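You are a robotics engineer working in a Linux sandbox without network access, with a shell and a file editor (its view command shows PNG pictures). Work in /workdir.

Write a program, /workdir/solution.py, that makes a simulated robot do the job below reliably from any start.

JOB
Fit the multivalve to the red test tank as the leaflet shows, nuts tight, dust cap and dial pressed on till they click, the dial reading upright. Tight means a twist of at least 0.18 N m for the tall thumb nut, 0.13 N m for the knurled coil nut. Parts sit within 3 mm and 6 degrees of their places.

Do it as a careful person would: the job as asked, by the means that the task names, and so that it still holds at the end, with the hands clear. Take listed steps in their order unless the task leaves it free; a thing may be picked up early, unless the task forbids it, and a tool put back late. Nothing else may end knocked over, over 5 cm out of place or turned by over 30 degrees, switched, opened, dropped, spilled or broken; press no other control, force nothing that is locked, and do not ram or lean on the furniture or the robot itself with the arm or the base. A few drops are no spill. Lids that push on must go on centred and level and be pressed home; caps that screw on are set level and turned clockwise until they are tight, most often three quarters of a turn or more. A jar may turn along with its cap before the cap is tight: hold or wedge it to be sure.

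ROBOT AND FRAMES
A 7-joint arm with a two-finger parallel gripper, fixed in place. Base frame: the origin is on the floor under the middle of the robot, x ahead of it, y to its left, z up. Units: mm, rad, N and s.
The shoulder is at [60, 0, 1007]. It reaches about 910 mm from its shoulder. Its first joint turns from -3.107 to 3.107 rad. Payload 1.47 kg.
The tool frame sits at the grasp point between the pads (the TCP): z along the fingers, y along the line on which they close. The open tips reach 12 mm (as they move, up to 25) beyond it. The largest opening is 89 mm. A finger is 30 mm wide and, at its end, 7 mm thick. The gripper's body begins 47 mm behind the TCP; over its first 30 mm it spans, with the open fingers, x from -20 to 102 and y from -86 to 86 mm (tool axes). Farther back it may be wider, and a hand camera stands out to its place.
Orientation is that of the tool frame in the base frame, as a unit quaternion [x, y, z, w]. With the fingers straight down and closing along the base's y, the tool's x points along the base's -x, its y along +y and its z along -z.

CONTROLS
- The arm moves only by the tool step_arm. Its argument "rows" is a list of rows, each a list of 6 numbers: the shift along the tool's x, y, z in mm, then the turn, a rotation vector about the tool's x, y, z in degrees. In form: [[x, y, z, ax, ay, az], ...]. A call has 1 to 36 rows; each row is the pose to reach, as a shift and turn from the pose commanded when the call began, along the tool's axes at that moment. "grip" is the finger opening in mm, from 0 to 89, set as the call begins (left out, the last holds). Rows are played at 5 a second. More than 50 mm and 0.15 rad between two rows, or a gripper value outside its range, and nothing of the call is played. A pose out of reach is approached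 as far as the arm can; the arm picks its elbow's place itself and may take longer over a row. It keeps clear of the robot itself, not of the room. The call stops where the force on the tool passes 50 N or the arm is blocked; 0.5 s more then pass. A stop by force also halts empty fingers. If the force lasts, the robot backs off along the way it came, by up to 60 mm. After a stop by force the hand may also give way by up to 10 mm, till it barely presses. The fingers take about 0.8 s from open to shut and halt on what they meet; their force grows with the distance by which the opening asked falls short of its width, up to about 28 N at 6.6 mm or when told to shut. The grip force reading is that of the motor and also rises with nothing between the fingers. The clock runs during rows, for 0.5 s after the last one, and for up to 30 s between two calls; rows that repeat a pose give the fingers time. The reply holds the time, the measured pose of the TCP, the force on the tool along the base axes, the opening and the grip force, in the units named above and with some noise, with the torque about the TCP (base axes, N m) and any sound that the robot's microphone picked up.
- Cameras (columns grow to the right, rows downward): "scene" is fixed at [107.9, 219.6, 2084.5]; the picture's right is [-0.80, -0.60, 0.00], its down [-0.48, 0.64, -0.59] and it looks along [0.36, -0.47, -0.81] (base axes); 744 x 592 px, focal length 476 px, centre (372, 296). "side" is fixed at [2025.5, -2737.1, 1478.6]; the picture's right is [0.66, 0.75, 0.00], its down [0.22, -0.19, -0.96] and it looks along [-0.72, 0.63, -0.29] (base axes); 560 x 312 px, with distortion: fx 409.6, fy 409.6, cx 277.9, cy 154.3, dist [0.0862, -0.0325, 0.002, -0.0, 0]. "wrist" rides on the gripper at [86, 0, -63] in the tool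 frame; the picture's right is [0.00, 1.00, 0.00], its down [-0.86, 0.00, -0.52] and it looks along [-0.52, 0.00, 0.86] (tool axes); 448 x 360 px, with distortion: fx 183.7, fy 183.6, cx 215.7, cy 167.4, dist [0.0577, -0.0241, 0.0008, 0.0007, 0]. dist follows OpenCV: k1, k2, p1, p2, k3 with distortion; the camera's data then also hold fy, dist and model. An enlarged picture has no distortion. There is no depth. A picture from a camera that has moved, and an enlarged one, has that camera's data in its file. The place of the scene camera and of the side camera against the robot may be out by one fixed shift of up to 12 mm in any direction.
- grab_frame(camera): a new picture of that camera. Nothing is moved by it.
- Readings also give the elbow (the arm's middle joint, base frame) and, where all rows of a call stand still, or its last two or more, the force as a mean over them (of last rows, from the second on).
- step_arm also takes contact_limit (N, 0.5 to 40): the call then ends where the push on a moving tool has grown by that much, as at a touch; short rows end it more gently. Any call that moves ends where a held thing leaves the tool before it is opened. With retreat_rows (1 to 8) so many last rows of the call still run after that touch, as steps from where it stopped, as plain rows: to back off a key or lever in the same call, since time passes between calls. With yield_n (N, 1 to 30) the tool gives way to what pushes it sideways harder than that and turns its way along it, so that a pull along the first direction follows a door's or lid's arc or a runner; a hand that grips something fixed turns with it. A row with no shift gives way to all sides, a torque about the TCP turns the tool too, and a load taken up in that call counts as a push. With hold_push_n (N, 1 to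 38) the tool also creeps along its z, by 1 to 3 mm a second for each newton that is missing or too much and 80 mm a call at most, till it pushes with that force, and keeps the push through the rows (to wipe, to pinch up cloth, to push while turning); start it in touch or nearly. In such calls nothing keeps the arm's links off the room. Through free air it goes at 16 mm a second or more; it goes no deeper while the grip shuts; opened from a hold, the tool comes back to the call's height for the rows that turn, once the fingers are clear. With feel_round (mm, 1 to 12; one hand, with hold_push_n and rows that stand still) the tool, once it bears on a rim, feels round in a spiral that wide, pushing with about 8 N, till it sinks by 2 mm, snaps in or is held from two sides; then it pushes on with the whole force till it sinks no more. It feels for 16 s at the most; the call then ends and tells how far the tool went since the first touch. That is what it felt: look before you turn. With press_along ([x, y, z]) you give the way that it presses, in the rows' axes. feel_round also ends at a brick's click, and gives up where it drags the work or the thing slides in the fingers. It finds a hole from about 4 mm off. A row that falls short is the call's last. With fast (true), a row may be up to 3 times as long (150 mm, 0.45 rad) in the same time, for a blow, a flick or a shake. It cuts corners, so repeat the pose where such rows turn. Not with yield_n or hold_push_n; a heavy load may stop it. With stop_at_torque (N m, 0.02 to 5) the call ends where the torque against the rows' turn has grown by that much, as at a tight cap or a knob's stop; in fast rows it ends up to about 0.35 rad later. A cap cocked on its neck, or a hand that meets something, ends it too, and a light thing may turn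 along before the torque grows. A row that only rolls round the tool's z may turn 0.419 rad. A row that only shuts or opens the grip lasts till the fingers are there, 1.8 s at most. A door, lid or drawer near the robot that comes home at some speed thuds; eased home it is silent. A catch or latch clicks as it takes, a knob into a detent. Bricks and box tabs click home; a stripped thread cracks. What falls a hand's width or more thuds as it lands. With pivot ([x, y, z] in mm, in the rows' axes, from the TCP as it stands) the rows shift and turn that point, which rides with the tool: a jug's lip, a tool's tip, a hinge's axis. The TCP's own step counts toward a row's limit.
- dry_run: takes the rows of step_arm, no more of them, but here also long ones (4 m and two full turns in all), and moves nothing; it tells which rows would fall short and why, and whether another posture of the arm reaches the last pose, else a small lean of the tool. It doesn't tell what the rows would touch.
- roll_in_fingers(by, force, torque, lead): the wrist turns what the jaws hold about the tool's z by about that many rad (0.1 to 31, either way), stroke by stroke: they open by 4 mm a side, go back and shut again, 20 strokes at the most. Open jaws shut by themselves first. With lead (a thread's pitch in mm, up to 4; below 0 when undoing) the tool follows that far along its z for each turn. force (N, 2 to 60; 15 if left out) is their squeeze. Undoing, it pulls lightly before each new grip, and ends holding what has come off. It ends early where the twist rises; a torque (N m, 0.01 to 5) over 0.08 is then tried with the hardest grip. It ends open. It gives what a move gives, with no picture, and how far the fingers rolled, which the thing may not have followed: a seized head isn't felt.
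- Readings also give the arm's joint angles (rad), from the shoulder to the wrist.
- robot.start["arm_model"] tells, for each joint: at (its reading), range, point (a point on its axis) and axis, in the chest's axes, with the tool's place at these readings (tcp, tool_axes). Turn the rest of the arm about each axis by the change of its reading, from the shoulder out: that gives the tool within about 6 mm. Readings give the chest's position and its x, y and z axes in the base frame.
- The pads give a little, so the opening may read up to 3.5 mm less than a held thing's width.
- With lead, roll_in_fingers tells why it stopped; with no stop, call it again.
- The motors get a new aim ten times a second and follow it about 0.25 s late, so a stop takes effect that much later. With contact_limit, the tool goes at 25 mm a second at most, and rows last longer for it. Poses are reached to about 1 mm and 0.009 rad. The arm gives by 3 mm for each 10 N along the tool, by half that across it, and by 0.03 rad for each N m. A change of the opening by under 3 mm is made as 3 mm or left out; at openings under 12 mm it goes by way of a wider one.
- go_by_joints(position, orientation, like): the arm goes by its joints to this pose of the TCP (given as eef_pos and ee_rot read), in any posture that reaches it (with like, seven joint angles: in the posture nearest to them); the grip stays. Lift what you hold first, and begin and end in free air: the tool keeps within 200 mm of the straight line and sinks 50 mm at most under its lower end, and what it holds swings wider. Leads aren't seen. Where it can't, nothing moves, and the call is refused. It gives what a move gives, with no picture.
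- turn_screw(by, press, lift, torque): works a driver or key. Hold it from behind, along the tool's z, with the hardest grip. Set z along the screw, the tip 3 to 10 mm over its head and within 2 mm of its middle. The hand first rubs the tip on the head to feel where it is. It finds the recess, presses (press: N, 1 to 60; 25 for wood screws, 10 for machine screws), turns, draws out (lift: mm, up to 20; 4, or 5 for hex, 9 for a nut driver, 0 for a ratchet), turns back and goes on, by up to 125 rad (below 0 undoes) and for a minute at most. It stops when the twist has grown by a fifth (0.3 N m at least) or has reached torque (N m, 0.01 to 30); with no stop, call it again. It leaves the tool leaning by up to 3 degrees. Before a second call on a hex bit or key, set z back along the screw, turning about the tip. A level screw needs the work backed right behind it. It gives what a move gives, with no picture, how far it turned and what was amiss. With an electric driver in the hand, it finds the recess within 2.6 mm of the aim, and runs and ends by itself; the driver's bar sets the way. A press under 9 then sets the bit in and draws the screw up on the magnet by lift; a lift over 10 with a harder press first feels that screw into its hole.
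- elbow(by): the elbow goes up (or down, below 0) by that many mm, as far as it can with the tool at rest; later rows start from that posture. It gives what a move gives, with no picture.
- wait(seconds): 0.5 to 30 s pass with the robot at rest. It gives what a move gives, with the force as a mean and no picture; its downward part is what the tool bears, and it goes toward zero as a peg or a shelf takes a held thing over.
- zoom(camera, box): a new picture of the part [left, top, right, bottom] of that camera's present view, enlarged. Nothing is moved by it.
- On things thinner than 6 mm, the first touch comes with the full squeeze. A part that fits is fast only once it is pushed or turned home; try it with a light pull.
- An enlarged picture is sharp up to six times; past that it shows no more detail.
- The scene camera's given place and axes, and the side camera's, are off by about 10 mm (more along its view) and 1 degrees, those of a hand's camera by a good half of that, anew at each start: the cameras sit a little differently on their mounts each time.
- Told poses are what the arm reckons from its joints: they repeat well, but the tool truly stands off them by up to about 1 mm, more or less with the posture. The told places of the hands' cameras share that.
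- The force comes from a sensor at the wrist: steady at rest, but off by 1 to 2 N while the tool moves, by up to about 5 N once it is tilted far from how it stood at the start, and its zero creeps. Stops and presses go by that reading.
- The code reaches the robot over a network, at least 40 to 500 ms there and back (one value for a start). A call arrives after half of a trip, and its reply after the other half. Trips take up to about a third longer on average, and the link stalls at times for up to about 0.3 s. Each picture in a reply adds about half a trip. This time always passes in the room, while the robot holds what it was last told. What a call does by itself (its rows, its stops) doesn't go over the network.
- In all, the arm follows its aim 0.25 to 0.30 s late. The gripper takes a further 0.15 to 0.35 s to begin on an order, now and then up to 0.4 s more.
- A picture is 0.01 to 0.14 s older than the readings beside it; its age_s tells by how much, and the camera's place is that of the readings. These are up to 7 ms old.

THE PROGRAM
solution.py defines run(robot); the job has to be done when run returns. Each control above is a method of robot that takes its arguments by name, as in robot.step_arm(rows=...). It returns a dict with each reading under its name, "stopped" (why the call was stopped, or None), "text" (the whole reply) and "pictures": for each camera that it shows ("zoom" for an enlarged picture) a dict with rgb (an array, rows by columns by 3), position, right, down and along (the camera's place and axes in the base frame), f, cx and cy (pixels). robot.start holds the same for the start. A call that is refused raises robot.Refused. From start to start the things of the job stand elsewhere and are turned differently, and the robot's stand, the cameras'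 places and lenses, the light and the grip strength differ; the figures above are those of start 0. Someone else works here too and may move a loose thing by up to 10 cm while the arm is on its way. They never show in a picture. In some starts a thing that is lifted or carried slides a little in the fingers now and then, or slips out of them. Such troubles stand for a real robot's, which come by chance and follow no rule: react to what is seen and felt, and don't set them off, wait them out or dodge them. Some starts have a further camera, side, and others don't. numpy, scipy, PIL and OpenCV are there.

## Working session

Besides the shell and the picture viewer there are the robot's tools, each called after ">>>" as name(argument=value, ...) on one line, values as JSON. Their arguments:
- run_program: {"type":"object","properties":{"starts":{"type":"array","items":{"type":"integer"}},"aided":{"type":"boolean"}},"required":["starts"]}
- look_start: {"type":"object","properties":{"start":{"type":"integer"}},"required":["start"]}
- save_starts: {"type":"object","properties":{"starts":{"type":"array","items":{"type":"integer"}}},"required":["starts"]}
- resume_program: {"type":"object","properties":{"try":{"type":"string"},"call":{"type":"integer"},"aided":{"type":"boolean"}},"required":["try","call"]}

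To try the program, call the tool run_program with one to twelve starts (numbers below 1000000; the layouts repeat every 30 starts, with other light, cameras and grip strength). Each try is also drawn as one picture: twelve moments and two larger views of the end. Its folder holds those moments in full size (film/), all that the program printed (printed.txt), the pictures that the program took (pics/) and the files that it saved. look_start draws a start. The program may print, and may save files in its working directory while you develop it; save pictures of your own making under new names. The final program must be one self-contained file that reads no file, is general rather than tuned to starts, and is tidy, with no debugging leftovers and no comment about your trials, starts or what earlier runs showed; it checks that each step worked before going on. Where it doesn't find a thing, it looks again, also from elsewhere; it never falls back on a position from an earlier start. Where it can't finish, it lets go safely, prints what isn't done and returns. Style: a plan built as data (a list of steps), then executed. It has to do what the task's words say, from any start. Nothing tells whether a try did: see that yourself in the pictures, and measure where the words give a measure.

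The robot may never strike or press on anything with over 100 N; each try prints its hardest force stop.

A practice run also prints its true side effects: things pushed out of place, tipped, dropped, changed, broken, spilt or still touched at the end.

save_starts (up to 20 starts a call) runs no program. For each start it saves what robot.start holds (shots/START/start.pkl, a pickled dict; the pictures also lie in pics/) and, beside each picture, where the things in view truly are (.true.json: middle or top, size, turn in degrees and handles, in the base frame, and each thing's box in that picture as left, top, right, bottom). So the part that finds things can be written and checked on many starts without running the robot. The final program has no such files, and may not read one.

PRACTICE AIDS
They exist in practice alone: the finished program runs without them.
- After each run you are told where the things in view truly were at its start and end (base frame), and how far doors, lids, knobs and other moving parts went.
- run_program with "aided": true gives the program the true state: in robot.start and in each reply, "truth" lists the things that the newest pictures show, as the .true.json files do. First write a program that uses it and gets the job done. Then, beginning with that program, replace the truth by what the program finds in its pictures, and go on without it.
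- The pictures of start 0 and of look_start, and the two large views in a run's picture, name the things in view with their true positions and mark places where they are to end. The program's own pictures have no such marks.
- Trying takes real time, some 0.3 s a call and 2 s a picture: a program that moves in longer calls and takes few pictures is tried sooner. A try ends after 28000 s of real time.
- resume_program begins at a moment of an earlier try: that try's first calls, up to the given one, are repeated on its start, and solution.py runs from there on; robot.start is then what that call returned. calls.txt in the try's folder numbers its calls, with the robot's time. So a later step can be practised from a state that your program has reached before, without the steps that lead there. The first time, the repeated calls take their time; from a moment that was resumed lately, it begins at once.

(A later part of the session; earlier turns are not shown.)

```bash
cd /workdir && cat src/10_geometry.py src/20_shapes.py
```

```text
"""Fits the multivalve to the red test tank in the order of the leaflet.

The wrist camera is calibrated on the tank, and every part is located by fitting the
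edges of its shape to enlarged pictures. Lengths are in mm, poses are 4 x 4 matrices.
"""
from contextlib import suppress
from dataclasses import dataclass
from functools import lru_cache, reduce
from itertools import islice

import cv2
import numpy as np
from scipy import ndimage
from scipy.spatial import cKDTree
from scipy.spatial.transform import Rotation

X, Y, Z = np.eye(3)
DEG = np.pi / 180


# ---------------------------------------------------------------- poses
# Most of these helpers also take stacks of vectors and poses.

def length(v):
    return np.linalg.norm(v, axis=-1)


def unit(v):
    return v / (length(v)[..., None] + 1e-12)


def dot(a, b):
    return (a * b).sum(-1)


def wrap(angle):
    return (angle + np.pi) % (2 * np.pi) - np.pi


def heading(v):
    return np.arctan2(v[..., 1], v[..., 0])


def between(a, b):
    return np.arccos(np.clip(dot(unit(a), unit(b)), -1, 1))


def circle(count):
    return np.arange(count) * 2 * np.pi / count


def choices(*values):
    """All combinations of the values, as one flat array for each of the lists."""
    return [column.ravel() for column in np.meshgrid(*values, indexing="ij")]


def shift(x, y=None, z=None):
    vector = np.asarray(x, float) if y is None else np.stack(np.broadcast_arrays(x, y, z), -1)
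    pose = np.zeros(vector.shape[:-1] + (4, 4)) + np.eye(4)
    pose[..., :3, 3] = vector
    return pose


def turn(vector, angle=None):
    """A turn by a rotation vector, or about a direction by an angle."""
    vector = np.asarray(vector if angle is None else vector * np.asarray(angle)[..., None], float)
    pose = shift(np.zeros_like(vector))
    pose[..., :3, :3] = Rotation.from_rotvec(vector.reshape(-1, 3)).as_matrix().reshape(vector.shape + (3,))
    return pose


def turn_of(pose):
    return Rotation.from_matrix(pose[..., :3, :3]).as_rotvec()


def turn_between(a, b):
    """The rotation vector of the shortest turn from direction a to direction b."""
    return unit(np.cross(a, b)) * between(a, b)[..., None]


def inverse(pose):
    return np.linalg.inv(pose)


def place(pose):
    return pose[..., :3, 3]


def axis(pose):
    return pose[..., :3, 2]


def yaw_of(pose):
    return heading(pose[..., :3, 0])


def apply(pose, points):
    points = np.asarray(points, float)
    offset = place(pose)[..., None, :] if pose.ndim > 2 and points.ndim > 1 else place(pose)
    return points @ np.swapaxes(pose[..., :3, :3], -1, -2) + offset


def put_at(pose, point):
    return shift(point - place(pose)) @ pose


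def raised(pose, by):
    return shift(0, 0, by) @ pose


def swung(pose, vector, pivot):
    """The pose after a turn about a point, both given in the base frame."""
    return shift(pivot) @ turn(vector) @ shift(-pivot) @ pose


def nudged(pose, change):
    """The pose after a shift and a turn, both given along its own axes."""
    return pose @ put_at(turn(change[3:6]), change[:3])


def gap(start, end):
    """The shift and the turn from one pose to another, along the axes of the first."""
    step = inverse(start) @ end
    return np.concatenate([place(step), turn_of(step)], -1)


def pointing_down(yaw):
    """A tool pose with the fingers straight down and the camera towards yaw."""
    return turn(Z, yaw) @ turn(X, np.pi)


# ---------------------------------------------------------------- solids

@dataclass(frozen=True)
class Tube:
    """An upright cylinder. edges: t top rim, b bottom rim, s sides, T and B the bore's rims."""
    x: float
    y: float
    radius: float
    low: float
    high: float
    bore: float = 0.0
    edges: str = "tsb"

    def distance(self, x, y, z):
        rho = np.sqrt((x - self.x) ** 2 + (y - self.y) ** 2)
        across = np.maximum(rho - self.radius, self.bore - rho) if self.bore else rho - self.radius
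        return beyond(across, np.maximum(self.low - z, z - self.high))

    def blocks(self, eye, rays, grow):
        ox, oy = eye[0] - self.x, eye[1] - self.y
        a = rays[:, 0] ** 2 + rays[:, 1] ** 2 + 1e-9
        middle = -(ox * rays[:, 0] + oy * rays[:, 1]) / a

        def half_chord(radius):
            return np.sqrt(np.maximum(middle ** 2 - (ox * ox + oy * oy - radius ** 2) / a, 0))

        ends = (np.array([[self.low - grow], [self.high + grow]]) - eye[2]) / (rays[:, 2] + 1e-9)
        half = half_chord(self.radius + grow)
        enter = np.maximum(np.maximum(ends.min(0), middle - half), 0)
        leave = np.minimum(np.minimum(ends.max(0), middle + half), 1)
        hit = enter < leave
        if self.bore:
            half = half_chord(self.bore - grow)
            hit &= (enter < middle - half) | (leave > middle + half)
        return hit

    def outline(self, eye, spacing):
        pieces = []
        for code, radius, z in (("t", self.radius, self.high), ("b", self.radius, self.low),
                                ("T", self.bore, self.high), ("B", self.bore, self.low)):
            if code in self.edges:
                count = int(np.clip(2 * np.pi * radius / spacing, 12, 120))
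                angles = circle(count)
                cos, sin = np.cos(angles), np.sin(angles)
                pieces.append(np.c_[self.x + radius * cos, self.y + radius * sin,
                                    np.full(count, z), -sin, cos, np.zeros(count)])
        away = np.hypot(eye[0] - self.x, eye[1] - self.y)
        if "s" in self.edges and away > 1.3 * self.radius:
            for side in (-1, 1):
                angle = np.arctan2(eye[1] - self.y, eye[0] - self.x) + side * np.arccos(self.radius / away)
                x, y = self.x + self.radius * np.cos(angle), self.y + self.radius * np.sin(angle)
                pieces.append(segment((x, y, self.low), (x, y, self.high), spacing))
        return pieces

    def hull(self):
        angles, heights = choices(circle(24), (self.low, self.high))
        return np.c_[self.x + self.radius * np.cos(angles), self.y + self.radius * np.sin(angles), heights]


@dataclass(frozen=True)
class Block:
    """A box between two corners. edges names the axes along which its edges show."""
    low: tuple
    high: tuple
    edges: str = "xyz"

    def distance(self, *coordinates):
        return beyond(*(np.maximum(low - at, at - high) for at, low, high in zip(coordinates, self.low, self.high)))

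    def blocks(self, eye, rays, grow):
        a = (np.array(self.low) - grow - eye) / (rays + 1e-9)
        b = (np.array(self.high) + grow - eye) / (rays + 1e-9)
        return np.maximum(np.minimum(a, b).max(1), 0) < np.minimum(np.maximum(a, b).min(1), 1)

    def outline(self, eye, spacing):
        corners = self.hull()
        return [segment(corners[i], corners[i | bit], spacing)
                for name, bit in zip("xyz", (4, 2, 1)) if name in self.edges
                for i in range(8) if not i & bit]

    def hull(self):
        return np.array(choices(*zip(self.low, self.high)), float).T


def beyond(*gaps):
    """The distance to a solid from the gaps along its axes; it is negative inside."""
    return np.sqrt(sum(np.maximum(gap, 0) ** 2 for gap in gaps)) + np.minimum(reduce(np.maximum, gaps), 0)


def segment(a, b, spacing):
    """Points along a line, each followed by the line's direction."""
    a, b = np.asarray(a, float), np.asarray(b, float)
    count = int(np.clip(length(b - a) / spacing, 1, 60))
    steps = (np.arange(count)[:, None] + 0.5) / count
    return np.c_[a + (b - a) * steps, np.tile(unit(b - a), (count, 1))]


@lru_cache(maxsize=256)
def hull_of(shape):
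    return np.vstack([solid.hull() for solid in shape])


def middle_of(shape, pose):
    hull = hull_of(shape)
    return apply(pose, (hull.min(0) + hull.max(0)) / 2)


def radius_of(shape):
    return length(hull_of(shape) - middle_of(shape, np.eye(4))).max()


def distance_to(shape, pose, points):
    local = np.ascontiguousarray(np.moveaxis(apply(inverse(pose), points), -1, 0), np.float32)
    return reduce(np.minimum, (solid.distance(*local) for solid in shape))


def hidden_by(shape, pose, eye, points, grow):
    """Which points are hidden from the eye by the shape, taken larger by grow."""
    back = inverse(pose)
    eye = apply(back, eye)
    rays = apply(back, points) - eye
    hidden = np.zeros(len(rays), bool)
    for solid in shape:
        hidden |= solid.blocks(eye, rays, grow)
    return hidden


# ---------------------------------------------------------------- the things of the job
# The tank's frame lies on its flange: x along the studs, y away from the label, z up.
# A part's frame lies on its axis at its underside; the valve's lies on top of its flange.

TANK_HEIGHT = 70.0
TANK_RADIUS = 85.0
STUDS = (-62.7, 70.3)
VALVE_SEAT = 11.0
DIAL_BOSS = (-17.5, 0.0)
FILLER = (17.8, -23.2)
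COIL_POST = (20.8, 17.2)

TANK = (Tube(0, 0, 40.1, -8, 0, edges="t"),
        Tube(0, 0, 20.3, 0, 2.5, 17.9, "T"),
        *(Tube(x, 0, 9.9, -18, 4.8, edges="t") for x in STUDS),
        *(Tube(x, 0, 2.6, 5, 18, edges="") for x in STUDS),
        Tube(0, 0, TANK_RADIUS, -66, -17, edges=""),
        Tube(0, 0, 76, -17, -10, edges=""),
        Block((-81, -81, -70), (81, 81, -66), ""),
        *(Tube(x, y, 7.5, -66, -60, edges="") for x in (-71, 71) for y in (-71, 71)))

VALVE = (Tube(0, 0, 39.9, -5.8, 0),
         *(Tube(x, 0, 11.3, -5.8, 0, 3.3, "tsbT") for x in STUDS),
         Block((-55, -9, -5.8), (-39, 9, 0), "x"),
         Block((39, -9, -5.8), (63, 9, 0), "x"),
         Tube(*DIAL_BOSS, 16.1, 0, 14.8, edges="ts"),
         Tube(*DIAL_BOSS, 13.6, 14.8, 20.4, edges="t"),
         Tube(*FILLER, 9.7, 0, 11, edges=""),
         Tube(*FILLER, 7.0, 11, 20.5, 4.0, "sT"),
         Tube(*COIL_POST, 8.7, 0, 6.5, edges=""),
         Tube(*COIL_POST, 6.0, 6.5, 32.8, edges="ts"),
         Tube(*COIL_POST, 2.5, 32.8, 40, edges=""),
         Tube(0, 0, 16, -62, -5.8, edges=""))
VALVE_STAND = (Tube(0, 0, 24.5, 0, 64, edges=""), Block((-41, -33, 0), (41, 33, 9), ""))

RING = (Tube(0, 0, 28, 0.4, 4.6, 21.4, "tsbTB"),)
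RING_STAND = (Block((-33, -7, 4), (33, 7, 11)), Block((-35, -14, 0), (35, 14, 4)))

THUMB_NUT = (Tube(0, 0, 10.9, 0.2, 3.0, 3.2, "tsbB"),
             Tube(0, 0, 7.1, 3.0, 22.2, edges="sb"),
             Tube(0, 0, 12.6, 22.2, 34.8, 3.0, "tsbT"))
DUST_CAP = (Tube(0, 0, 10.9, 0, 10, 8.0, "sbB"), Tube(0, 0, 10.9, 10, 15.8, edges="ts"))
DIAL = (Tube(0, 0, 18.5, 0, 6.5, 14.3, "sbB"), Tube(0, 0, 18.5, 6.5, 15.3, edges="s"),
        Tube(0, 0, 16.8, 15.3, 16.2, edges="t"))
COIL = (Tube(0, 0, 14, 0.2, 26.8, 6.6, "tsbTB"), Block((-6, 12, 13), (6, 18, 25)))
COIL_NUT = (Tube(0, 0, 11.2, 0.2, 14.8, 3.0, "tsbT"),)

# The leaflet's frame lies at the middle of its foot, leaning back with the board.
LEAFLET_LEAN = turn(-X * 33 * DEG)
LEAFLET = (Block((-218, -3, -8), (218, 110, 320)),)


# The work place beyond the white line, in the tank's frame.
NEXT_PLACE = (Block((350, -230, -70), (900, 500, -25), ""), Block((380, 70, -70), (900, 500, 230), ""))


@dataclass(frozen=True, eq=False)
class Kind:
    """A kind of part: band holds the heights between which the fingers take it across its radius."""
    name: str
    shape: tuple
    radius: float
    height: float
    band: tuple
    colour: str
    keyed: bool = False


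SEAL = Kind("seal ring", RING, 28.0, 5.0, (0.0, 5.0), "green")
BODY = Kind("multivalve", VALVE, 39.7, 40.0, (-5.8, 0.0), "yellow", keyed=True)
NUT = Kind("thumb nut", THUMB_NUT, 12.6, 35.0, (22.0, 35.0), "grey")
CAP = Kind("dust cap", DUST_CAP, 10.9, 15.8, (0.0, 15.8), "yellow")
GAUGE = Kind("dial", DIAL, 18.5, 16.2, (0.0, 16.2), "grey", keyed=True)
MAGNET = Kind("coil", COIL, 14.0, 27.0, (13.0, 25.0), "blue", keyed=True)
KNOB = Kind("coil nut", COIL_NUT, 11.3, 15.0, (0.0, 15.0), "grey")
HOLDER = Kind("ring stand", RING_STAND, 38.0, 11.0, (0.0, 0.0), "grey")
SMALL_KINDS = (SEAL, NUT, CAP, GAUGE, MAGNET, KNOB)


def tip_reach(opening):
    """How far the fingertips stand beyond the TCP."""
    return float(np.sqrt(55.0 ** 2 - ((opening - 18) / 2) ** 2) - 30)


@lru_cache(maxsize=64)
def hand_in_view(opening):
    """The fingers and the gripper's body, as far as the wrist camera sees them."""
    tip, half = tip_reach(opening), opening / 2
    solids = [Block((-24, -54, -150), (24, 54, -46))]
    for side in (-1, 1):
        for x, inner, outer, low, high in ((16, 0, 7, tip - 42, tip), (8, 7, 14, tip - 55, tip - 8),
                                           (15, -4, 43, -75, tip - 42)):
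            ys = sorted((side * (half + inner), side * (half + outer)))
            solids.append(Block((-x, ys[0], low), (x, ys[1], high)))
    return tuple(solids)


def skin(low, high, spacing, need=0.0, wish=0.0):
    """Points all over a box, each followed by the room that it needs and the further room that it would like."""
    points = np.array(choices(*[np.linspace(a, b, int(np.ceil((b - a) / spacing)) + 1)
                                for a, b in zip(low, high)])).T
    points = points[((points == low) | (points == high)).any(1)]
    return np.c_[points, np.tile((need, wish), (len(points), 1))]


@lru_cache(maxsize=64)
def hand_points(opening, width):
    """The hand with its camera in the tool's frame, as points with the room that they need.

    The fingers are taken both at the opening and shut to the width.
    """
    tip, half = tip_reach(opening), opening / 2
    finger = np.vstack([skin((-15, half, tip - 16), (15, half + 7, tip), 4.3),
                        skin((-15, width / 2, tip_reach(width)), (15, width / 2 + 7, tip_reach(width)), 4.3),
                        skin((-15, half + 7, tip - 42), (15, half + 7, tip - 22), 7.5),
                        skin((-8, half + 14, tip - 36), (8, half + 14, tip - 8), 8),
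                        *(skin((-15, half + out, tip - back), (15, half + out, tip - back), 10, 1, max(out / 7 - 2.5, 0))
                          for out, back in ((0, 42), (10, 42), (20, 40), (31, 49), (42, 58), (42, 72), (42, 85)))])
    return np.vstack([finger, finger * (1, -1, 1, 1, 1),
                      skin((-20, -50, -75), (20, 50, -49), 13, 3),
                      skin((-33, -48, -145), (33, 48, -80), 22, 7),
                      skin((-53, -28, -113), (-53, 28, -77), 12, 3),
                      skin((34, -22, -83), (100, 22, -49), 12, 3),
                      [(0, 0, z, 48, 0) for z in (-160, -200, -240)]])
```

```bash
cd /workdir && cat src/30_picture.py src/40_arm.py
```

```text
# ---------------------------------------------------------------- pictures and edge fitting

class Picture:
    """One camera picture. mount is the camera's error of place, shared by all of its pictures."""

    def __init__(self, data, mount=None, tool=None, opening=None):
        self.rgb = np.asarray(data["rgb"])
        self.smooth = cv2.GaussianBlur(self.rgb.astype(np.float32), (0, 0), 0.8)
        self.focal = np.array([data["f"], data.get("fy", data["f"])], float)
        self.centre = np.array([data["cx"], data["cy"]], float)
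        self.dist = np.array(data.get("dist", np.zeros(5)), float)
        self.told = shift(data["position"])
        axes = np.c_[data["right"], data["down"], data["along"]]
        self.told[:3, :3] = Rotation.from_matrix(axes).as_matrix()
        self.mount = np.zeros(6) if mount is None else mount
        self.tool, self.opening = tool, opening
        self.slopes = {}

    @property
    def pose(self):
        return nudged(self.told, self.mount)

    @property
    def eye(self):
        return place(self.pose)

    def project(self, points, pose=None):
        """Pixel places of points; those far outside the view land far outside the picture."""
        local = apply(inverse(self.pose if pose is None else pose), points)
        flat = local[..., :2] / np.maximum(local[..., 2:], 1e-3)
        if self.dist.any():
            k1, k2, p1, p2, _ = self.dist
            x, y = flat[..., 0], flat[..., 1]
            r2 = np.minimum(x * x + y * y, 3.0)
            gain = 1 + k1 * r2 + k2 * r2 * r2
            bent = np.stack([x * gain + 2 * p1 * x * y + p2 * (r2 + 2 * x * x),
                             y * gain + p1 * (r2 + 2 * y * y) + 2 * p2 * x * y], -1)
            flat = np.where(r2[..., None] < 3.0, bent, flat * 10)
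        return np.clip(flat * self.focal + self.centre - 0.5, -3e4, 3e4)

    def rays(self, pixels):
        flat = (np.asarray(pixels, float).reshape(-1, 2) + 0.5 - self.centre) / self.focal
        if self.dist.any():
            flat = cv2.undistortPoints(flat[:, None], np.eye(3), self.dist)[:, 0]
        return unit(np.c_[flat, np.ones(len(flat))] @ self.pose[:3, :3].T)

    def on_level(self, pixels, height):
        rays = self.rays(pixels)
        return self.eye + rays * (height - self.eye[2]) / np.minimum(rays[:, 2:], -1e-3)

    def scale_at(self, point):
        """Pixels for each mm at that point."""
        return self.focal[0] / max((point - self.eye) @ axis(self.pose), 20.0)

    def shows(self, pixels, border=2):
        height, width = self.rgb.shape[:2]
        return ((pixels[..., 0] > border) & (pixels[..., 0] < width - 1 - border)
                & (pixels[..., 1] > border) & (pixels[..., 1] < height - 1 - border))

    def slope_field(self, blur):
        """Products of the colour slopes (uu, uv, vv) after a blur of that many pixels."""
        blur = round(max(blur, 0.7) * 2) / 2
        if blur not in self.slopes:
            image = cv2.GaussianBlur(np.sqrt(self.rgb.astype(np.float32) + 8) * 22, (0, 0), blur)
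            du, dv = (cv2.Sobel(image, -1, *order) * (blur / 8) for order in ((1, 0), (0, 1)))
            self.slopes[blur] = np.dstack([(a * b).mean(2) for a, b in ((du, du), (du, dv), (dv, dv))])
        return self.slopes[blur]

    def hides(self, points, others=(), grow=0.4):
        """Which points lie behind the hand, taken larger by grow, or behind other things."""
        hidden = np.zeros(len(points), bool)
        eye = self.eye
        if self.tool is not None:
            hidden |= hidden_by(hand_in_view(round(self.opening, 1)), self.tool, eye, points, grow)
        for shape, pose in others:
            hidden |= hidden_by(shape, pose, eye, points, -0.3)
        return hidden


def sample(image, pixels):
    """Values of an image at an array of pixel places."""
    flat = pixels.reshape(-1, 2).astype(np.float32)
    padded = np.resize(flat, (-(-len(flat) // 1024), 1024, 2))
    values = cv2.remap(image, padded, None, cv2.INTER_LINEAR, borderMode=cv2.BORDER_REPLICATE)
    return values.reshape(-1, *image.shape[2:])[:len(flat)].reshape(pixels.shape[:-1] + image.shape[2:])


def visible_edges(picture, shape, pose, others, spacing):
    """Edge points of a shape that the picture shows: own places, pixels and pixel normals."""
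    eye = apply(inverse(pose), picture.eye)
    edges = np.vstack([piece for solid in shape for piece in solid.outline(eye, spacing)])
    edges = edges[~hidden_by(shape, np.eye(4), eye, edges[:, :3], -0.05)]
    points = apply(pose, edges[:, :3])
    pixels = picture.project(points)
    keep = picture.shows(pixels) & ~picture.hides(points, others)
    edges, pixels = edges[keep], pixels[keep]
    along = unit(picture.project(apply(pose, edges[:, :3] + 0.05 * edges[:, 3:])) - pixels)
    return edges[:, :3], pixels, along[:, ::-1] * (1, -1)


def nearest_edges(picture, pixels, normals, reach):
    """Offset along each normal to a strong edge within reach pixels, and the edge's strength."""
    span = int(np.ceil(reach)) + 2
    steps = np.arange(-span, span + 1)
    line = pixels[:, None] + normals[:, None] * steps[None, :, None]
    along = (normals[:, ::-1] * (1, -1))[:, None]
    profile = np.mean([sample(picture.smooth, line + along * k) for k in (-3, -1.5, 0, 1.5, 3)], axis=0)
    profile = np.sqrt(profile + 8) * 22
    slope = np.linalg.norm(profile[:, 2:] - profile[:, :-2], axis=2) / 3.5
    middle, before, after = slope[:, 1:-1], slope[:, :-2], slope[:, 2:]
    peak = (middle >= before) & (middle > after)
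    worth = peak * middle / (middle + 10) * np.exp(-(steps[2:-2] / (reach + 0.5)) ** 2)
    index = np.arange(len(pixels)), worth.argmax(1)
    bend = np.minimum(before[index] + after[index] - 2 * middle[index], -1e-6)
    offset = steps[2:-2][index[1]] + np.clip(0.5 * (before[index] - after[index]) / bend, -1, 1)
    return offset, middle[index] * peak[index]


def grid(step, *reaches):
    """Shifts on a regular grid, up to the given reach along each axis."""
    return np.array(choices(*[np.arange(-(reach // step), reach // step + 1) * step for reach in reaches])).T


def edge_scores(pictures, shape, pose, shifts, step, others=()):
    """How well the shape's edges meet those of the pictures, for each shift of the pose."""
    total, count = np.zeros(len(shifts)), 0
    spacing = float(np.clip(np.ptp(hull_of(shape), axis=0).max() / 14, 1.8, 16.0))
    for picture in pictures:
        points, _, normals = visible_edges(picture, shape, pose, others, spacing)
        if len(points):
            pixels = picture.project(apply(pose, points) + shifts[:, None])
            field = sample(picture.slope_field(0.6 * step * picture.scale_at(place(pose))), pixels)
            u, v = normals.T
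            across = np.maximum(field[..., 0] * u * u + 2 * field[..., 1] * u * v + field[..., 2] * v * v, 0)
            along = np.sqrt(np.maximum(field[..., 0] + field[..., 2] - across, 0))
            across = np.sqrt(across)
            total += (np.maximum(across - along, 0) / (across + 5) * picture.shows(pixels)).sum(1)
            count += len(points)
    return total / (count + 10)


def search(pictures, shape, poses, shifts, step, others=(), keep=1):
    """The best of the poses, each at its best shift, as (score, pose) pairs."""
    found = []
    for pose in poses:
        scores = edge_scores(pictures, shape, pose, shifts, step, others)
        found.append((float(scores.max()), shift(shifts[scores.argmax()]) @ pose))
    return sorted(found, key=lambda pair: -pair[0])[:keep]


@dataclass
class Fit:
    """A fitted pose, the mean support of its edges (0 to 1) and the count of edge points in view."""
    pose: np.ndarray
    quality: float
    count: int

    @property
    def evidence(self):
        return (self.quality - 0.27) * self.count


def refine(pictures, shape, prior, slack, others=(), reaches=(3, 2, 1.2, 0.8, 0.6), axes=None):
    """Fits a shape's edges to pictures.

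    slack holds the expected error of the prior pose along and about its own axes, or along and
    about those of the frame given as axes; a zero keeps that value fixed.
    """
    slack = np.asarray(slack, float)
    frame = prior if axes is None else axes
    inside = inverse(frame) @ prior
    change = np.zeros(6)
    spacing = float(np.clip(np.ptp(hull_of(shape), axis=0).max() / 40, 1.0, 2.0))

    def moved(values):
        return nudged(frame, values) @ inside

    def errors(values):
        return np.concatenate([match.errors(moved(values)) for match in matches])

    for reach in reaches:
        matches = [match_edges(picture, shape, moved(change), others, spacing, reach) for picture in pictures]
        weights = np.concatenate([match.weights for match in matches])
        if len(weights) < 12:
            return Fit(moved(change), 0.0, len(weights))
        change = robust_step(errors, change, np.flatnonzero(slack), slack, weights, reach)
    matches = [match_edges(picture, shape, moved(change), others, spacing, 0.6) for picture in pictures]
    support = np.concatenate([match.support for match in matches])
    return Fit(moved(change), float(support.mean()) if len(support) else 0.0, len(support))


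def locate(picture, shape, pose, shifts, slack, others=(), starts=5, axes=None):
    """Fits a shape near a pose, starting anew from each of the most promising shifts."""
    scores = edge_scores([picture], shape, pose, shifts, 0.75, others)
    fits = []
    while len(fits) < starts and scores.max() > 0:
        best = shift(shifts[scores.argmax()])
        scores[length(shifts - place(best)) < 1.4] = 0
        fits.append(refine([picture], shape, best @ pose, slack, others, (1.0, 0.7, 0.6),
                           None if axes is None else best @ axes))
    return max(fits, key=lambda fit: fit.evidence, default=Fit(pose, 0.0, 0))


@dataclass
class Match:
    """Edge points of a shape, paired with the edges found beside them in a picture."""
    picture: Picture
    points: np.ndarray
    found: np.ndarray
    normals: np.ndarray
    weights: np.ndarray
    support: np.ndarray
    scale: float

    def errors(self, pose, camera=None):
        pixels = self.picture.project(apply(pose, self.points), camera)
        return ((pixels - self.found) * self.normals).sum(1) / self.scale


def match_edges(picture, shape, pose, others, spacing, reach):
    points, pixels, normals = visible_edges(picture, shape, pose, others, spacing)
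    if not len(points):
        return Match(picture, points, pixels, normals, np.zeros(0), np.zeros(0), 1.0)
    scale = picture.scale_at(apply(pose, points.mean(0)))
    offset, strength = nearest_edges(picture, pixels, normals, max(reach * scale, 1.5))
    weights = strength ** 2 / (strength ** 2 + 2.3 ** 2)
    support = weights * np.exp(-0.5 * (offset / max(0.4 * scale, 0.8)) ** 2)
    return Match(picture, points, pixels + normals * offset[:, None], normals, weights, support, scale)


def robust_step(errors, values, free, slack, weights, reach):
    """Reweighted least squares on errors (mm), with a pull of each value towards zero."""
    residual = errors(values)
    nudges = np.minimum(slack[free], 1.0) * 1e-3
    slopes = np.array([(errors(values + np.eye(len(values))[i] * step) - residual) / step
                       for i, step in zip(free, nudges)]).T
    step = np.zeros(len(free))
    for width in reach * np.array([1.0, 0.6, 0.4, 0.3, 0.3]):
        left = residual + slopes @ step
        trust = weights / (1 + (left / width) ** 2) ** 2 / max(0.8, reach) ** 2
        normal = slopes.T @ (slopes * trust[:, None]) + np.diag(slack[free] ** -2.0)
        step = -np.linalg.solve(normal, slopes.T @ (trust * residual) + values[free] / slack[free] ** 2)
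    values = values.copy()
    values[free] += step
    return values


# ---------------------------------------------------------------- the arm

EASY_STRETCH = 628.0
FULL_STRETCH = 641.0


class Setback(Exception):
    """A step did not go as planned and has to be tried anew."""


class Dropped(Setback):
    """The held part has left the fingers."""


class Missing(Setback):
    """A part is nowhere to be seen."""


@dataclass
class Posture:
    """How the arm stands, elbow up, for a tool pose or a stack of them (approximate)."""
    wrist: np.ndarray
    forearm: np.ndarray
    stretch: np.ndarray
    twist: np.ndarray
    bend: np.ndarray
    roll: np.ndarray

    @property
    def crook(self):
        """The wrist's bend in the arm's own plane; near zero the wrist would flip over."""
        return np.minimum(self.bend, self.bend * np.cos(self.twist))

    @property
    def strain(self):
        """A cost that grows towards the joints' limits and is infinite beyond them."""
        twist = self.twist * np.minimum(np.abs(self.bend) / 0.5, 1)
        possible = ((self.stretch < FULL_STRETCH) & (self.stretch > 190) & (self.roll < 2.75)
                    & (self.crook > -0.25) & (self.bend < 2.3) & (twist < 1.35))
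        cost = ((np.maximum(self.stretch - 620, 0) / 14) ** 2 + (np.maximum(260 - self.stretch, 0) / 50) ** 2
                + (self.roll / 2.3) ** 4 + twist ** 2 + (np.maximum(0.5 - self.crook, 0) / 0.2) ** 2)
        return np.where(possible, cost, np.inf)


class Arm:
    """Moves the tool to poses in the base frame and keeps the latest readings."""

    def __init__(self, robot):
        self.robot = robot
        self.sounds = []
        self.aim_known = True
        self._take(robot.start)
        self.aim = self.pose
        model = robot.start["arm_model"]
        joints = np.array(model["point"])
        self.shoulder = np.array(robot.start["chest position"]) + joints[0]
        self.upper_arm = length(joints[3] - joints[1])
        self.forearm = length(joints[5] - joints[3])
        hand_axis = np.array(model["axis"][6])
        hand = np.array(model["tcp"]) - joints[5]
        self.hand_length = hand @ hand_axis
        self.hand_offset = length(hand - hand_axis * self.hand_length)

    def _take(self, reply):
        self.reply = reply
        self.pose = shift(reply["eef_pos"])
        self.pose[:3, :3] = Rotation.from_quat(reply["ee_rot"]).as_matrix()
        self.opening = reply["opening"]
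        self.force = np.array(reply.get("mean force", reply["contact_force"]), float)
        self.torque = np.array(reply["ft_torque"], float)
        self.sounds += [line for line in reply["text"].splitlines() if line.startswith("heard")]

    def heard(self, *sounds):
        return any(sound in line for line in self.sounds for sound in sounds)

    def call(self, control, **arguments):
        """Runs a control that steers by itself; the aim is then where the tool stands."""
        self._take(getattr(self.robot, control)(**arguments))
        self.aim, self.aim_known = self.pose, False
        return self.reply["stopped"] or ""

    def rows(self, poses):
        """The poses as rows; a turn that grows beyond half a turn goes on the same way round."""
        steps = gap(self.aim, np.array(poses))
        for last, step in zip(steps[:-1, 3:], steps[1:, 3:]):
            other = step - 2 * np.pi * unit(step)
            if length(other - last) < length(step - last):
                step[:] = other
        return np.round(np.c_[steps[:, :3], steps[:, 3:] / DEG], 3).tolist()

    def step(self, poses, loaded=False, **options):
        """One step_arm call through the poses; returns why it stopped, if it did."""
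        self._take(self.robot.step_arm(rows=self.rows(poses), **options))
        stop, miss = self.reply["stopped"] or "", gap(poses[-1], self.pose)
        if stop or "measured one" in self.reply["text"] or (length(miss[:3]) > 8 and not loaded):
            self.aim = self.pose
        elif loaded:
            self.aim = poses[-1]
        else:
            free = length(gap(self.aim, poses[-1])[:3]) > 8
            self.aim = nudged(poses[-1], miss if free and not self.aim_known else 0.2 * miss)
            self.aim_known |= free
        if "left the tool" in stop:
            raise Dropped("the part slipped out of the fingers")
        return stop

    def grip(self, opening):
        self.step([self.aim] * 2, grip=float(np.clip(opening, 0, 89)))

    def follow(self, poses, stride=45.0, **options):
        """Plays poses in as many rows and calls as they need; returns why it stopped, if it did."""
        rows, last = [], self.aim
        for pose in poses:
            step = gap(last, pose)
            count = int(max(length(step[:3]) / stride, length(step[3:]) / 0.14)) + 1
            rows += [nudged(last, step * (k + 1) / count) for k in range(count)]
            last = pose
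        while rows:
            too_far = length(gap(self.aim, np.array(rows[:35]))[:, 3:]) > 2.8
            count = too_far.argmax() + 1 if too_far.any() else len(too_far)
            part, rows = rows[:count], rows[count:]
            stop = self.step(part if rows else part + part[-1:], **options)
            if stop or length(place(self.pose) - place(part[-1])) > 8:
                return stop or "it fell short"
        return ""

    def go(self, poses, **options):
        stop = self.follow(poses, **options)
        if stop:
            raise Setback(f"the arm did not get through: {stop}")

    def trim(self, pose):
        """Takes up what the tool falls short of a pose."""
        for _ in range(3):
            miss = gap(self.pose, pose)
            if length(miss[:3]) < 0.4 and length(miss[3:]) < 0.4 * DEG:
                return
            self.step([nudged(self.aim, miss)] * 2)

    def lower(self, end, limit, slow=6.0):
        """Moves straight to a pose, gently over the last mm; tells whether a touch ended it."""
        way = place(self.aim) - place(end)
        backs = np.linspace(min(slow, length(way)), 0, int(slow / 1.5) + 1)
        return bool(self.follow(shift(np.outer(backs, unit(way))) @ end, 5.0, contact_limit=limit))

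    def push(self, force, zero):
        """Bears straight down with a force, and gives way to what pushes the tool aside."""
        load = self.force - zero
        outward = unit((place(self.pose) - self.shoulder) * (1, 1, 0))
        step = (load - force * Z) * (0.15, 0.15, 0.33) - 0.1 * (force - load[2]) * outward
        self.step([shift(step) @ self.aim] * 3, loaded=True)

    def reaches(self, poses):
        """Asks the robot whether it could go through the poses from where it stands."""
        picks = np.unique(np.linspace(0, len(poses) - 1, 30).round().astype(int))
        try:
            return "every row is in reach" in self.robot.dry_run(rows=self.rows([poses[k] for k in picks]))["text"]
        except self.robot.Refused:
            return True

    def bearing(self, point):
        return heading(point - self.shoulder)

    def polar(self, pose):
        """A pose as bearing, radius and height from the shoulder, then the tool's lean (2) and yaw."""
        bearing = self.bearing(place(pose))
        local = turn(Z, -bearing) @ shift(-self.shoulder) @ pose
        lean = turn_between(-Z, axis(local))
        return np.r_[bearing, local[0, 3], local[2, 3], lean[:2], yaw_of(turn(-lean) @ local)]

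    def from_polar(self, values):
        bearing, radius, height, lean_x, lean_y, yaw = np.transpose(values)
        return (shift(self.shoulder) @ turn(Z, bearing) @ shift(radius, 0, height)
                @ turn(np.stack([lean_x, lean_y, 0 * yaw], -1)) @ pointing_down(yaw))

    def line(self, start, end, stride=45.0):
        """Poses from start to end that swing round the shoulder and keep the wrist off its stop."""
        first, last, step = self.polar(start), self.polar(end), gap(start, end)
        if start is self.aim:
            first[5] += 2 * np.pi * np.round((-self.reply["joint angles"][6] - first[5]) / (2 * np.pi))
        if length(step[3:]) < 0.1:
            last[5] = first[5] + wrap(last[5] - first[5])
        change = last - first
        count = int(max(1.1 * length(step[:3]) / stride, (length(change[3:5]) + abs(change[5] + change[0])) / 0.13)) + 1
        return self.from_polar(first + np.outer(np.arange(1, count + 1) / count, change))

    @property
    def awry(self):
        """Whether the elbow has wandered aside or the wrist has flipped over."""
        joints = self.reply["joint angles"]
        return abs(joints[2]) > 0.75 or joints[5] < 0 or abs(joints[6]) > 2.9

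    def home(self):
        """A pose high over the bench, on the arm's present bearing."""
        return self.from_polar((self.bearing(place(self.pose)), 480.0, 100.0, 0.0, -20 * DEG, 0.0))

    def straighten(self):
        """Goes home by the joints into the plain posture, elbow up. The hand has to be high already."""
        home = self.home()
        self.call("go_by_joints", position=place(home).tolist(),
                  orientation=Rotation.from_matrix(home[:3, :3]).as_quat().tolist(),
                  like=[float(self.bearing(place(home))), -0.25, 0.0, 2.0, 0.0, 1.0, 0.0])

    def leaning(self, poses, pivot, limit=EASY_STRETCH):
        """The poses, each leant outwards about a point of the tool as far as the reach needs."""
        pivots = (place(poses) + dot(poses[:, :3, :3], np.asarray(pivot)[..., None, :]))[:, None]
        sideways = unit(np.cross(pivots - self.shoulder, Z))
        options = swung(poses[:, None], sideways * np.arange(0, 50, 0.5)[:, None] * DEG, pivots)
        fits = self.posture(options).stretch <= np.reshape(limit, (-1, 1)) + 0.01
        return options[np.arange(len(poses)), fits.argmax(1)]

    def posture(self, pose):
        z = axis(pose)
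        level = unit((place(pose) - self.shoulder) * (1, 1, 0))
        outward = dot(turn(turn_between(-Z, z))[..., :3, :3], level[..., None, :])
        for _ in range(5):
            wrist = place(pose) - z * self.hand_length - outward * self.hand_offset
            stretch = length(wrist - self.shoulder)
            line = unit(wrist - self.shoulder)
            side = unit(np.cross(Z, line))
            cosine = (stretch ** 2 + self.forearm ** 2 - self.upper_arm ** 2) / (2 * stretch * self.forearm)
            droop = np.arccos(np.clip(cosine, -1, 1))[..., None] + 0.22
            forearm = line * np.cos(droop) + np.cross(side, line) * np.sin(droop)
            across = unit(forearm - z * dot(forearm, z)[..., None])
            outward = unit(outward + across * np.sign(dot(across, outward) + 1e-9)[..., None])
        return Posture(wrist, forearm, stretch, twist=between(np.cross(outward, z), side),
                       bend=np.arctan2(dot(forearm, outward), dot(forearm, z)),
                       roll=between(outward, pose[..., :3, 0]))
```

```bash
cd /workdir && cat src/50_eye.py src/60_bench.py
```

```text
# ---------------------------------------------------------------- the wrist camera

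class Eye:
    """Takes wrist pictures and knows where the camera truly sits on the hand."""

    def __init__(self, robot, arm):
        self.robot, self.arm = robot, arm
        self.mount = np.zeros(6)
        self.first = Picture(robot.start["pictures"]["wrist"], self.mount, arm.pose, arm.opening)
        self.on_hand = inverse(arm.pose) @ self.first.told

    def camera(self, tool):
        return nudged(tool @ self.on_hand, self.mount)

    def wide(self):
        data = self.robot.grab_frame(camera="wrist")["pictures"]["wrist"]
        return Picture(data, self.mount, self.arm.pose, self.arm.opening)

    def close(self, point, radius):
        """An enlarged picture of a ball round the point."""
        camera = self.camera(self.arm.pose)
        size = np.array(self.first.rgb.shape[1::-1], float)
        middle = self.first.project(point, camera)
        ball = self.first.project(point + radius * np.vstack([camera[:3, :2].T, -camera[:3, :2].T]), camera)
        half = size * min((np.abs(ball - middle).max(0) / size).max(), 0.5)
        half = np.maximum(half, size / 12)
        middle = np.clip(middle, half, size - half)
        box = [int(round(value)) for value in (*(middle - half), *(middle + half))]
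        data = self.robot.zoom(camera="wrist", box=box)["pictures"]["zoom"]
        return Picture(data, self.mount, self.arm.pose, self.arm.opening)

    def viewpoint(self, point, yaw, pitch, distance):
        """The tool pose that has the point in mid-picture, leaning as far as the reach needs.

        yaw counts from the arm's bearing; pitch turns the view towards straight down.
        """
        leans = np.arange(-45, 60, 3) * DEG
        tools = turn(Z, self.arm.bearing(point)) @ turn(Y, -leans) @ pointing_down(yaw) @ turn(Y, pitch)
        cameras = tools @ self.on_hand
        tools = put_at(tools, point - axis(cameras) * distance - place(cameras))
        posture = self.arm.posture(tools)
        cost = np.abs(leans) + 0.05 * np.minimum(posture.strain, 100) + 2 * (posture.stretch > EASY_STRETCH)
        return tools[cost.argmin()]

    def calibrate(self, views, shape, pose):
        """Solves for the camera's mount and the pose of a shape.

        A view holds a picture, the shape's pose fitted to that alone, and the arm's error of place there.
        """
        slack = np.r_[6, 6, 6, 0.015, 0.015, 0.015, 20, 20, 20, 0, 0, 0.1, np.repeat([view[2] for view in views], 3)]
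        values = np.r_[self.mount, np.zeros(len(slack) - 6)]
        matches = [match_edges(picture, shape, fit, (), 2.0, 0.8) for picture, fit, _ in views]

        def poses(trial):
            return shift(trial[12:].reshape(-1, 3)) @ nudged(pose, trial[6:12])

        def errors(trial):
            return np.concatenate([match.errors(seen, nudged(match.picture.told, trial[:6]))
                                   for match, seen in zip(matches, poses(trial))])

        for reach in (12, 6, 3, 1.5, 1.0, 0.8):
            if reach < 2:
                matches = [match_edges(view[0], shape, seen, (), 2.0, reach) for view, seen in zip(views, poses(values))]
            weights = np.concatenate([match.weights for match in matches]) * max(reach, 0.8) ** 2
            values = robust_step(errors, values, np.flatnonzero(slack), slack, weights, reach)
            self.mount[:] = values[:6]
        support = np.concatenate([match.support for match in matches])
        return Fit(nudged(pose, values[6:12]), float(support.mean()), len(support))


def red_discs(picture):
    """Places of red discs that would be as wide as the tank, the largest in the picture first."""
    red, green, blue = picture.smooth.transpose(2, 0, 1)
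    mask = ((red > 1.35 * green + 6) & (red > 1.35 * blue + 6) & (green < 1.35 * blue + 10)).astype(np.uint8)
    mask = cv2.morphologyEx(mask, cv2.MORPH_OPEN, np.ones((3, 3), np.uint8))
    places = []
    for contour in sorted(cv2.findContours(mask, cv2.RETR_EXTERNAL, cv2.CHAIN_APPROX_NONE)[0],
                          key=cv2.contourArea, reverse=True)[:5]:
        if cv2.contourArea(contour) < 400:
            break
        hull = cv2.convexHull(contour)[:, 0]
        if picture.rays(hull)[:, 2].max() > -0.25:
            continue
        flat = (picture.on_level(hull, picture.eye[2] - 100) - picture.eye)[:, :2]
        middle, sides, _ = cv2.minAreaRect(flat.astype(np.float32))
        if min(sides) > 0.6 * max(sides):
            scale = 2 * TANK_RADIUS / np.sqrt(sides[0] * sides[1])
            places.append(picture.eye + np.r_[middle, -100] * scale + Z * 22)
    return places


def fit_tank(picture, guess, yaws, reach):
    """The tank's pose in one picture, searched for near a guess."""
    ray = unit(guess - picture.eye)
    steps = grid(2.5, reach, reach, 2.5 * (reach // 4))
    shifts = steps * (1, 1, 0) + steps[:, 2:] * 2.5 * ray
    [(_, pose)] = search([picture], TANK[:2] + TANK[6:], [shift(guess)], shifts, 2.5)
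    pose = refine([picture], TANK[:2] + TANK[6:], pose, (8, 8, 12, 0, 0, 0), reaches=(3, 2, 1)).pose
    tries = search([picture], TANK, [pose @ turn(Z * yaw) for yaw in yaws], grid(1.5, 1.5, 1.5, 0), 1.5, keep=3)
    fits = [refine([picture], TANK, pose, (5, 5, 8, 0.02, 0.02, 0.05)) for _, pose in tries]
    return max(fits, key=lambda fit: fit.quality)


def tank_guesses(arm, eye):
    """Places where the tank may stand, from the first picture and then from a sweep."""
    yield from red_discs(eye.first)
    for bearing in (25, 65, -15, 105, -55, -95):
        arm.go(arm.line(arm.aim, arm.from_polar((bearing * DEG, 490.0, 100.0, 0.0, -40 * DEG, 0.0))))
        yield from red_discs(eye.wide())


def find_tank(arm, eye):
    """Finds the tank from above, then calibrates the camera on it; returns the tank's pose."""
    arm.straighten()
    safe = place(arm.pose)[2]
    for guess in tank_guesses(arm, eye):
        if not 250 < length(guess - arm.shoulder) < 900:
            continue
        view = eye.viewpoint(guess, 0, 31 * DEG, max(safe - guess[2] + 98, 300))
        arm.go(arm.line(arm.aim, view))
        discs = [disc for disc in red_discs(eye.wide()) if length(disc - guess) < 200]
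        if not discs:
            continue
        fit = fit_tank(eye.close(discs[0], 125), discs[0], np.arange(0, 360, 4) * DEG, 15)
        if fit.quality < 0.4:
            continue
        pose, views = shift(place(fit.pose)) @ turn(Z * yaw_of(fit.pose)), []
        tools = [eye.viewpoint(place(pose), 0, pitch * DEG, 230) for pitch in (28, -15)]
        tools += list(shift(place(pose) + 70 * Z) @ pointing_down(arm.bearing(place(pose)) + np.array([-2.1, 0, 2.1])))
        for tool, error in zip(tools, (0.3, 0.3, 0, 0, 0)):
            arm.go(arm.line(arm.aim, tool))
            picture = eye.close(place(pose), 85)
            yaws = [yaw_of(pose) + offset * DEG for offset in (-3, 0, 3, 177, 180, 183)]
            fit = fit_tank(picture, place(pose), yaws, 10)
            pose = shift(place(fit.pose)) @ turn(Z * yaw_of(fit.pose))
            views.append((picture, fit.pose, error))
        fit = eye.calibrate(views, TANK, pose)
        if fit.quality > 0.4:
            return fit.pose
    raise Setback("the tank was not found")


# ---------------------------------------------------------------- the bench and the ways over it

WORK_AREA = ((-274, -224), (326, 330))


@dataclass(eq=False)
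class Thing:
    """Something that the hand has to keep clear of. Loose parts also have a kind."""
    shape: tuple
    pose: np.ndarray
    kind: object = None

    @property
    def middle(self):
        return middle_of(self.shape, self.pose)


class Bench:
    """What is known to stand on the bench."""

    def __init__(self, arm, tank):
        self.arm, self.tank = arm, tank
        self.level = place(tank)[2] - TANK_HEIGHT
        self.things = [Thing(TANK, tank), Thing(NEXT_PLACE, tank)]

    def add(self, shape, pose, kind=None):
        self.things.append(Thing(shape, pose, kind))
        return self.things[-1]

    def parts(self, kinds=SMALL_KINDS):
        return [thing for thing in self.things if thing.kind in kinds]

    def solids(self, *without):
        return [(thing.shape, thing.pose) for thing in self.things if thing not in without]

    def margin(self, points):
        """How far inside the work area the points are."""
        flat = apply(inverse(self.tank), points)[..., :2]
        return np.minimum(flat - WORK_AREA[0], WORK_AREA[1] - flat).min(-1)

    def hazard(self, points):
        """How badly a part would fare in a fall.

        It is worse from high up and near the bench's edge, and worst over the tank, which throws it outwards.
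        """
        def near_edge(places):
            return np.exp(-np.maximum(self.margin(places), 0) / 60)

        outward = (points - place(self.tank)) * (1, 1, 0)
        thrown = (length(outward) < TANK_RADIUS + 15) * (3 + 12 * near_edge(place(self.tank) + 210 * unit(outward)))
        return 0.3 + np.maximum(points[..., 2] - self.level, 0) / 60 * (1 + 3 * near_edge(points)) + thrown

    def distance(self, points, solids, cap):
        """How far each point is from the solids; distances beyond the cap are not worked out."""
        result = np.full(len(points), float(cap))
        columns = np.ascontiguousarray(points.T, np.float32)
        least, most = columns.min(1, initial=np.inf), columns.max(1, initial=-np.inf)
        for shape, pose in solids:
            hull = apply(pose, hull_of(shape))
            low, high = hull.min(0) - cap, hull.max(0) + cap
            if (most > low).all() and (least < high).all():
                near = np.flatnonzero(((columns > low[:, None]) & (columns < high[:, None])).all(0))
                result[near] = np.minimum(result[near], distance_to(shape, pose, points[near]))
        return result

    def clearance(self, tools, opening, solids, load=None, width=None):
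        """For each tool pose, the least room between the solids and the hand with its load.

        The bench's top counts apart, as the second value: fingertips may come close to it.
        """
        if len(tools) > 500:
            return np.hstack([self.clearance(half, opening, solids, load, width) for half in np.array_split(tools, 2)])
        body = hand_points(round(opening), round(width or opening))
        if load is not None:
            body = np.vstack([body, np.c_[load, np.zeros((len(load), 2))]])
        small, large = body[body[:, 3] < 20], body[body[:, 3] >= 20]
        posture = self.arm.posture(tools)
        limb = posture.wrist[:, None] - posture.forearm[:, None] * np.array([[0.0], [70.0], [140.0]])
        groups = ((apply(tools, small[:, :3]), small[:, 3], small[:, 4], 20),
                  (np.concatenate([apply(tools, large[:, :3]), limb], 1), np.r_[large[:, 3], 55, 55, 55], 0, 75))
        room, height = [], []
        for points, needs, wishes, cap in groups:
            spare = self.distance(points.reshape(-1, 3), solids, cap).reshape(points.shape[:2]) - needs
            # Where only the wished room is lacking, the result stays just under zero.
            room.append(np.maximum(spare - wishes, np.minimum(spare, (spare - wishes) / 8)).min(1))
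            height.append((points[..., 2] - needs - wishes).min(1) - self.level)
        return np.min(room, 0), np.min(height, 0)

    def courses(self, first, last, loaded):
        """Ways between two points, the least hazardous first.

        Each has six corners: it goes up, across to a point between, to another height, on across and down.
        """
        lifts = np.array([0, 18, 32, 50, 70, 95, 120, 150, 190, 240])
        levels = np.unique(np.r_[first[2] + lifts, last[2] + lifts])
        levels = levels[levels >= max(first[2], last[2])]
        options = [(levels, levels, 0 * levels + 1, 0 * levels)]
        if loaded:
            options.append(choices(first[2] + lifts, last[2] + lifts, (0.35, 0.55, 0.75), (0, -60, 60, -120, 120)))
        before, after, share, aside = np.concatenate(options, 1)
        vias = first + np.outer(share, last - first) + np.outer(aside, unit(np.cross(last - first, Z)))
        corners = np.stack(np.broadcast_arrays(first, first, vias, vias, last, last), 1)
        corners[:, 1:5, 2] = np.c_[before, before, after, after]
        legs = np.diff(corners, axis=1)
        points = corners[:, :-1, None] + legs[:, :, None] * np.linspace(0.05, 0.95, 10)[:, None]
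        return corners[np.argsort((self.hazard(points).mean(2) * length(legs)).sum(1) + 10 * (share < 1))]

    def route(self, start, end, opening, solids, load=None):
        """Poses on a free way from start to end, or None."""
        arm = self.arm
        pivot = np.array([0, 0, tip_reach(opening)]) if load is None else load.mean(0)
        ends = np.array([start, end])
        room, height = self.clearance(ends, opening, solids, load)
        posture = arm.posture(ends)
        stretch = np.clip(posture.stretch, EASY_STRETCH, FULL_STRETCH)
        crook = 0.1 if posture.crook.min() > 0.2 else -1.0

        @lru_cache(maxsize=None)
        def leg(index, a, b):
            if index != 1 and np.allclose(a, b):
                return []
            side = {0: 0, 4: 1}.get(index)
            poses = arm.line(put_at(ends[int(index > 1)], a), put_at(ends[int(index > 0)], b), 20 if side is None else 12)
            poses = arm.leaning(poses, pivot, stretch.max() if side is None else stretch[side])
            near, low = self.clearance(poses, opening, solids, load)
            if side is None:
                free = near.min() > 11 and low.min() > 14
            else:
                free = near.min() > min(room[side] - 1, 5) and low.min() > min(height[side] - 1, 5)
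            return list(poses) if free and arm.posture(poses).crook.min() > crook else None

        for corners in self.courses(place(start), place(end), load is not None):
            legs = [(index, tuple(corners[index]), tuple(corners[index + 1])) for index in range(5)]
            if all(leg(*legs[index]) is not None for index in (0, 4, 3, 1, 2)):
                return [pose for ends_of_leg in legs for pose in leg(*ends_of_leg)][:-1] + [end]
        return None

    def travel(self, end, load=None):
        """Takes the hand to a pose; tells whether there was a way."""
        arm = self.arm
        if load is None and arm.awry and (way := self.route(arm.aim, arm.home(), arm.opening, self.solids())):
            arm.follow(way)
            if place(arm.pose)[2] > place(way[-1])[2] - 60:
                arm.straighten()
        way = self.route(arm.aim, end, arm.opening, self.solids(), load)
        if not way or not arm.reaches(way):
            return False
        arm.go(way)
        return True
```

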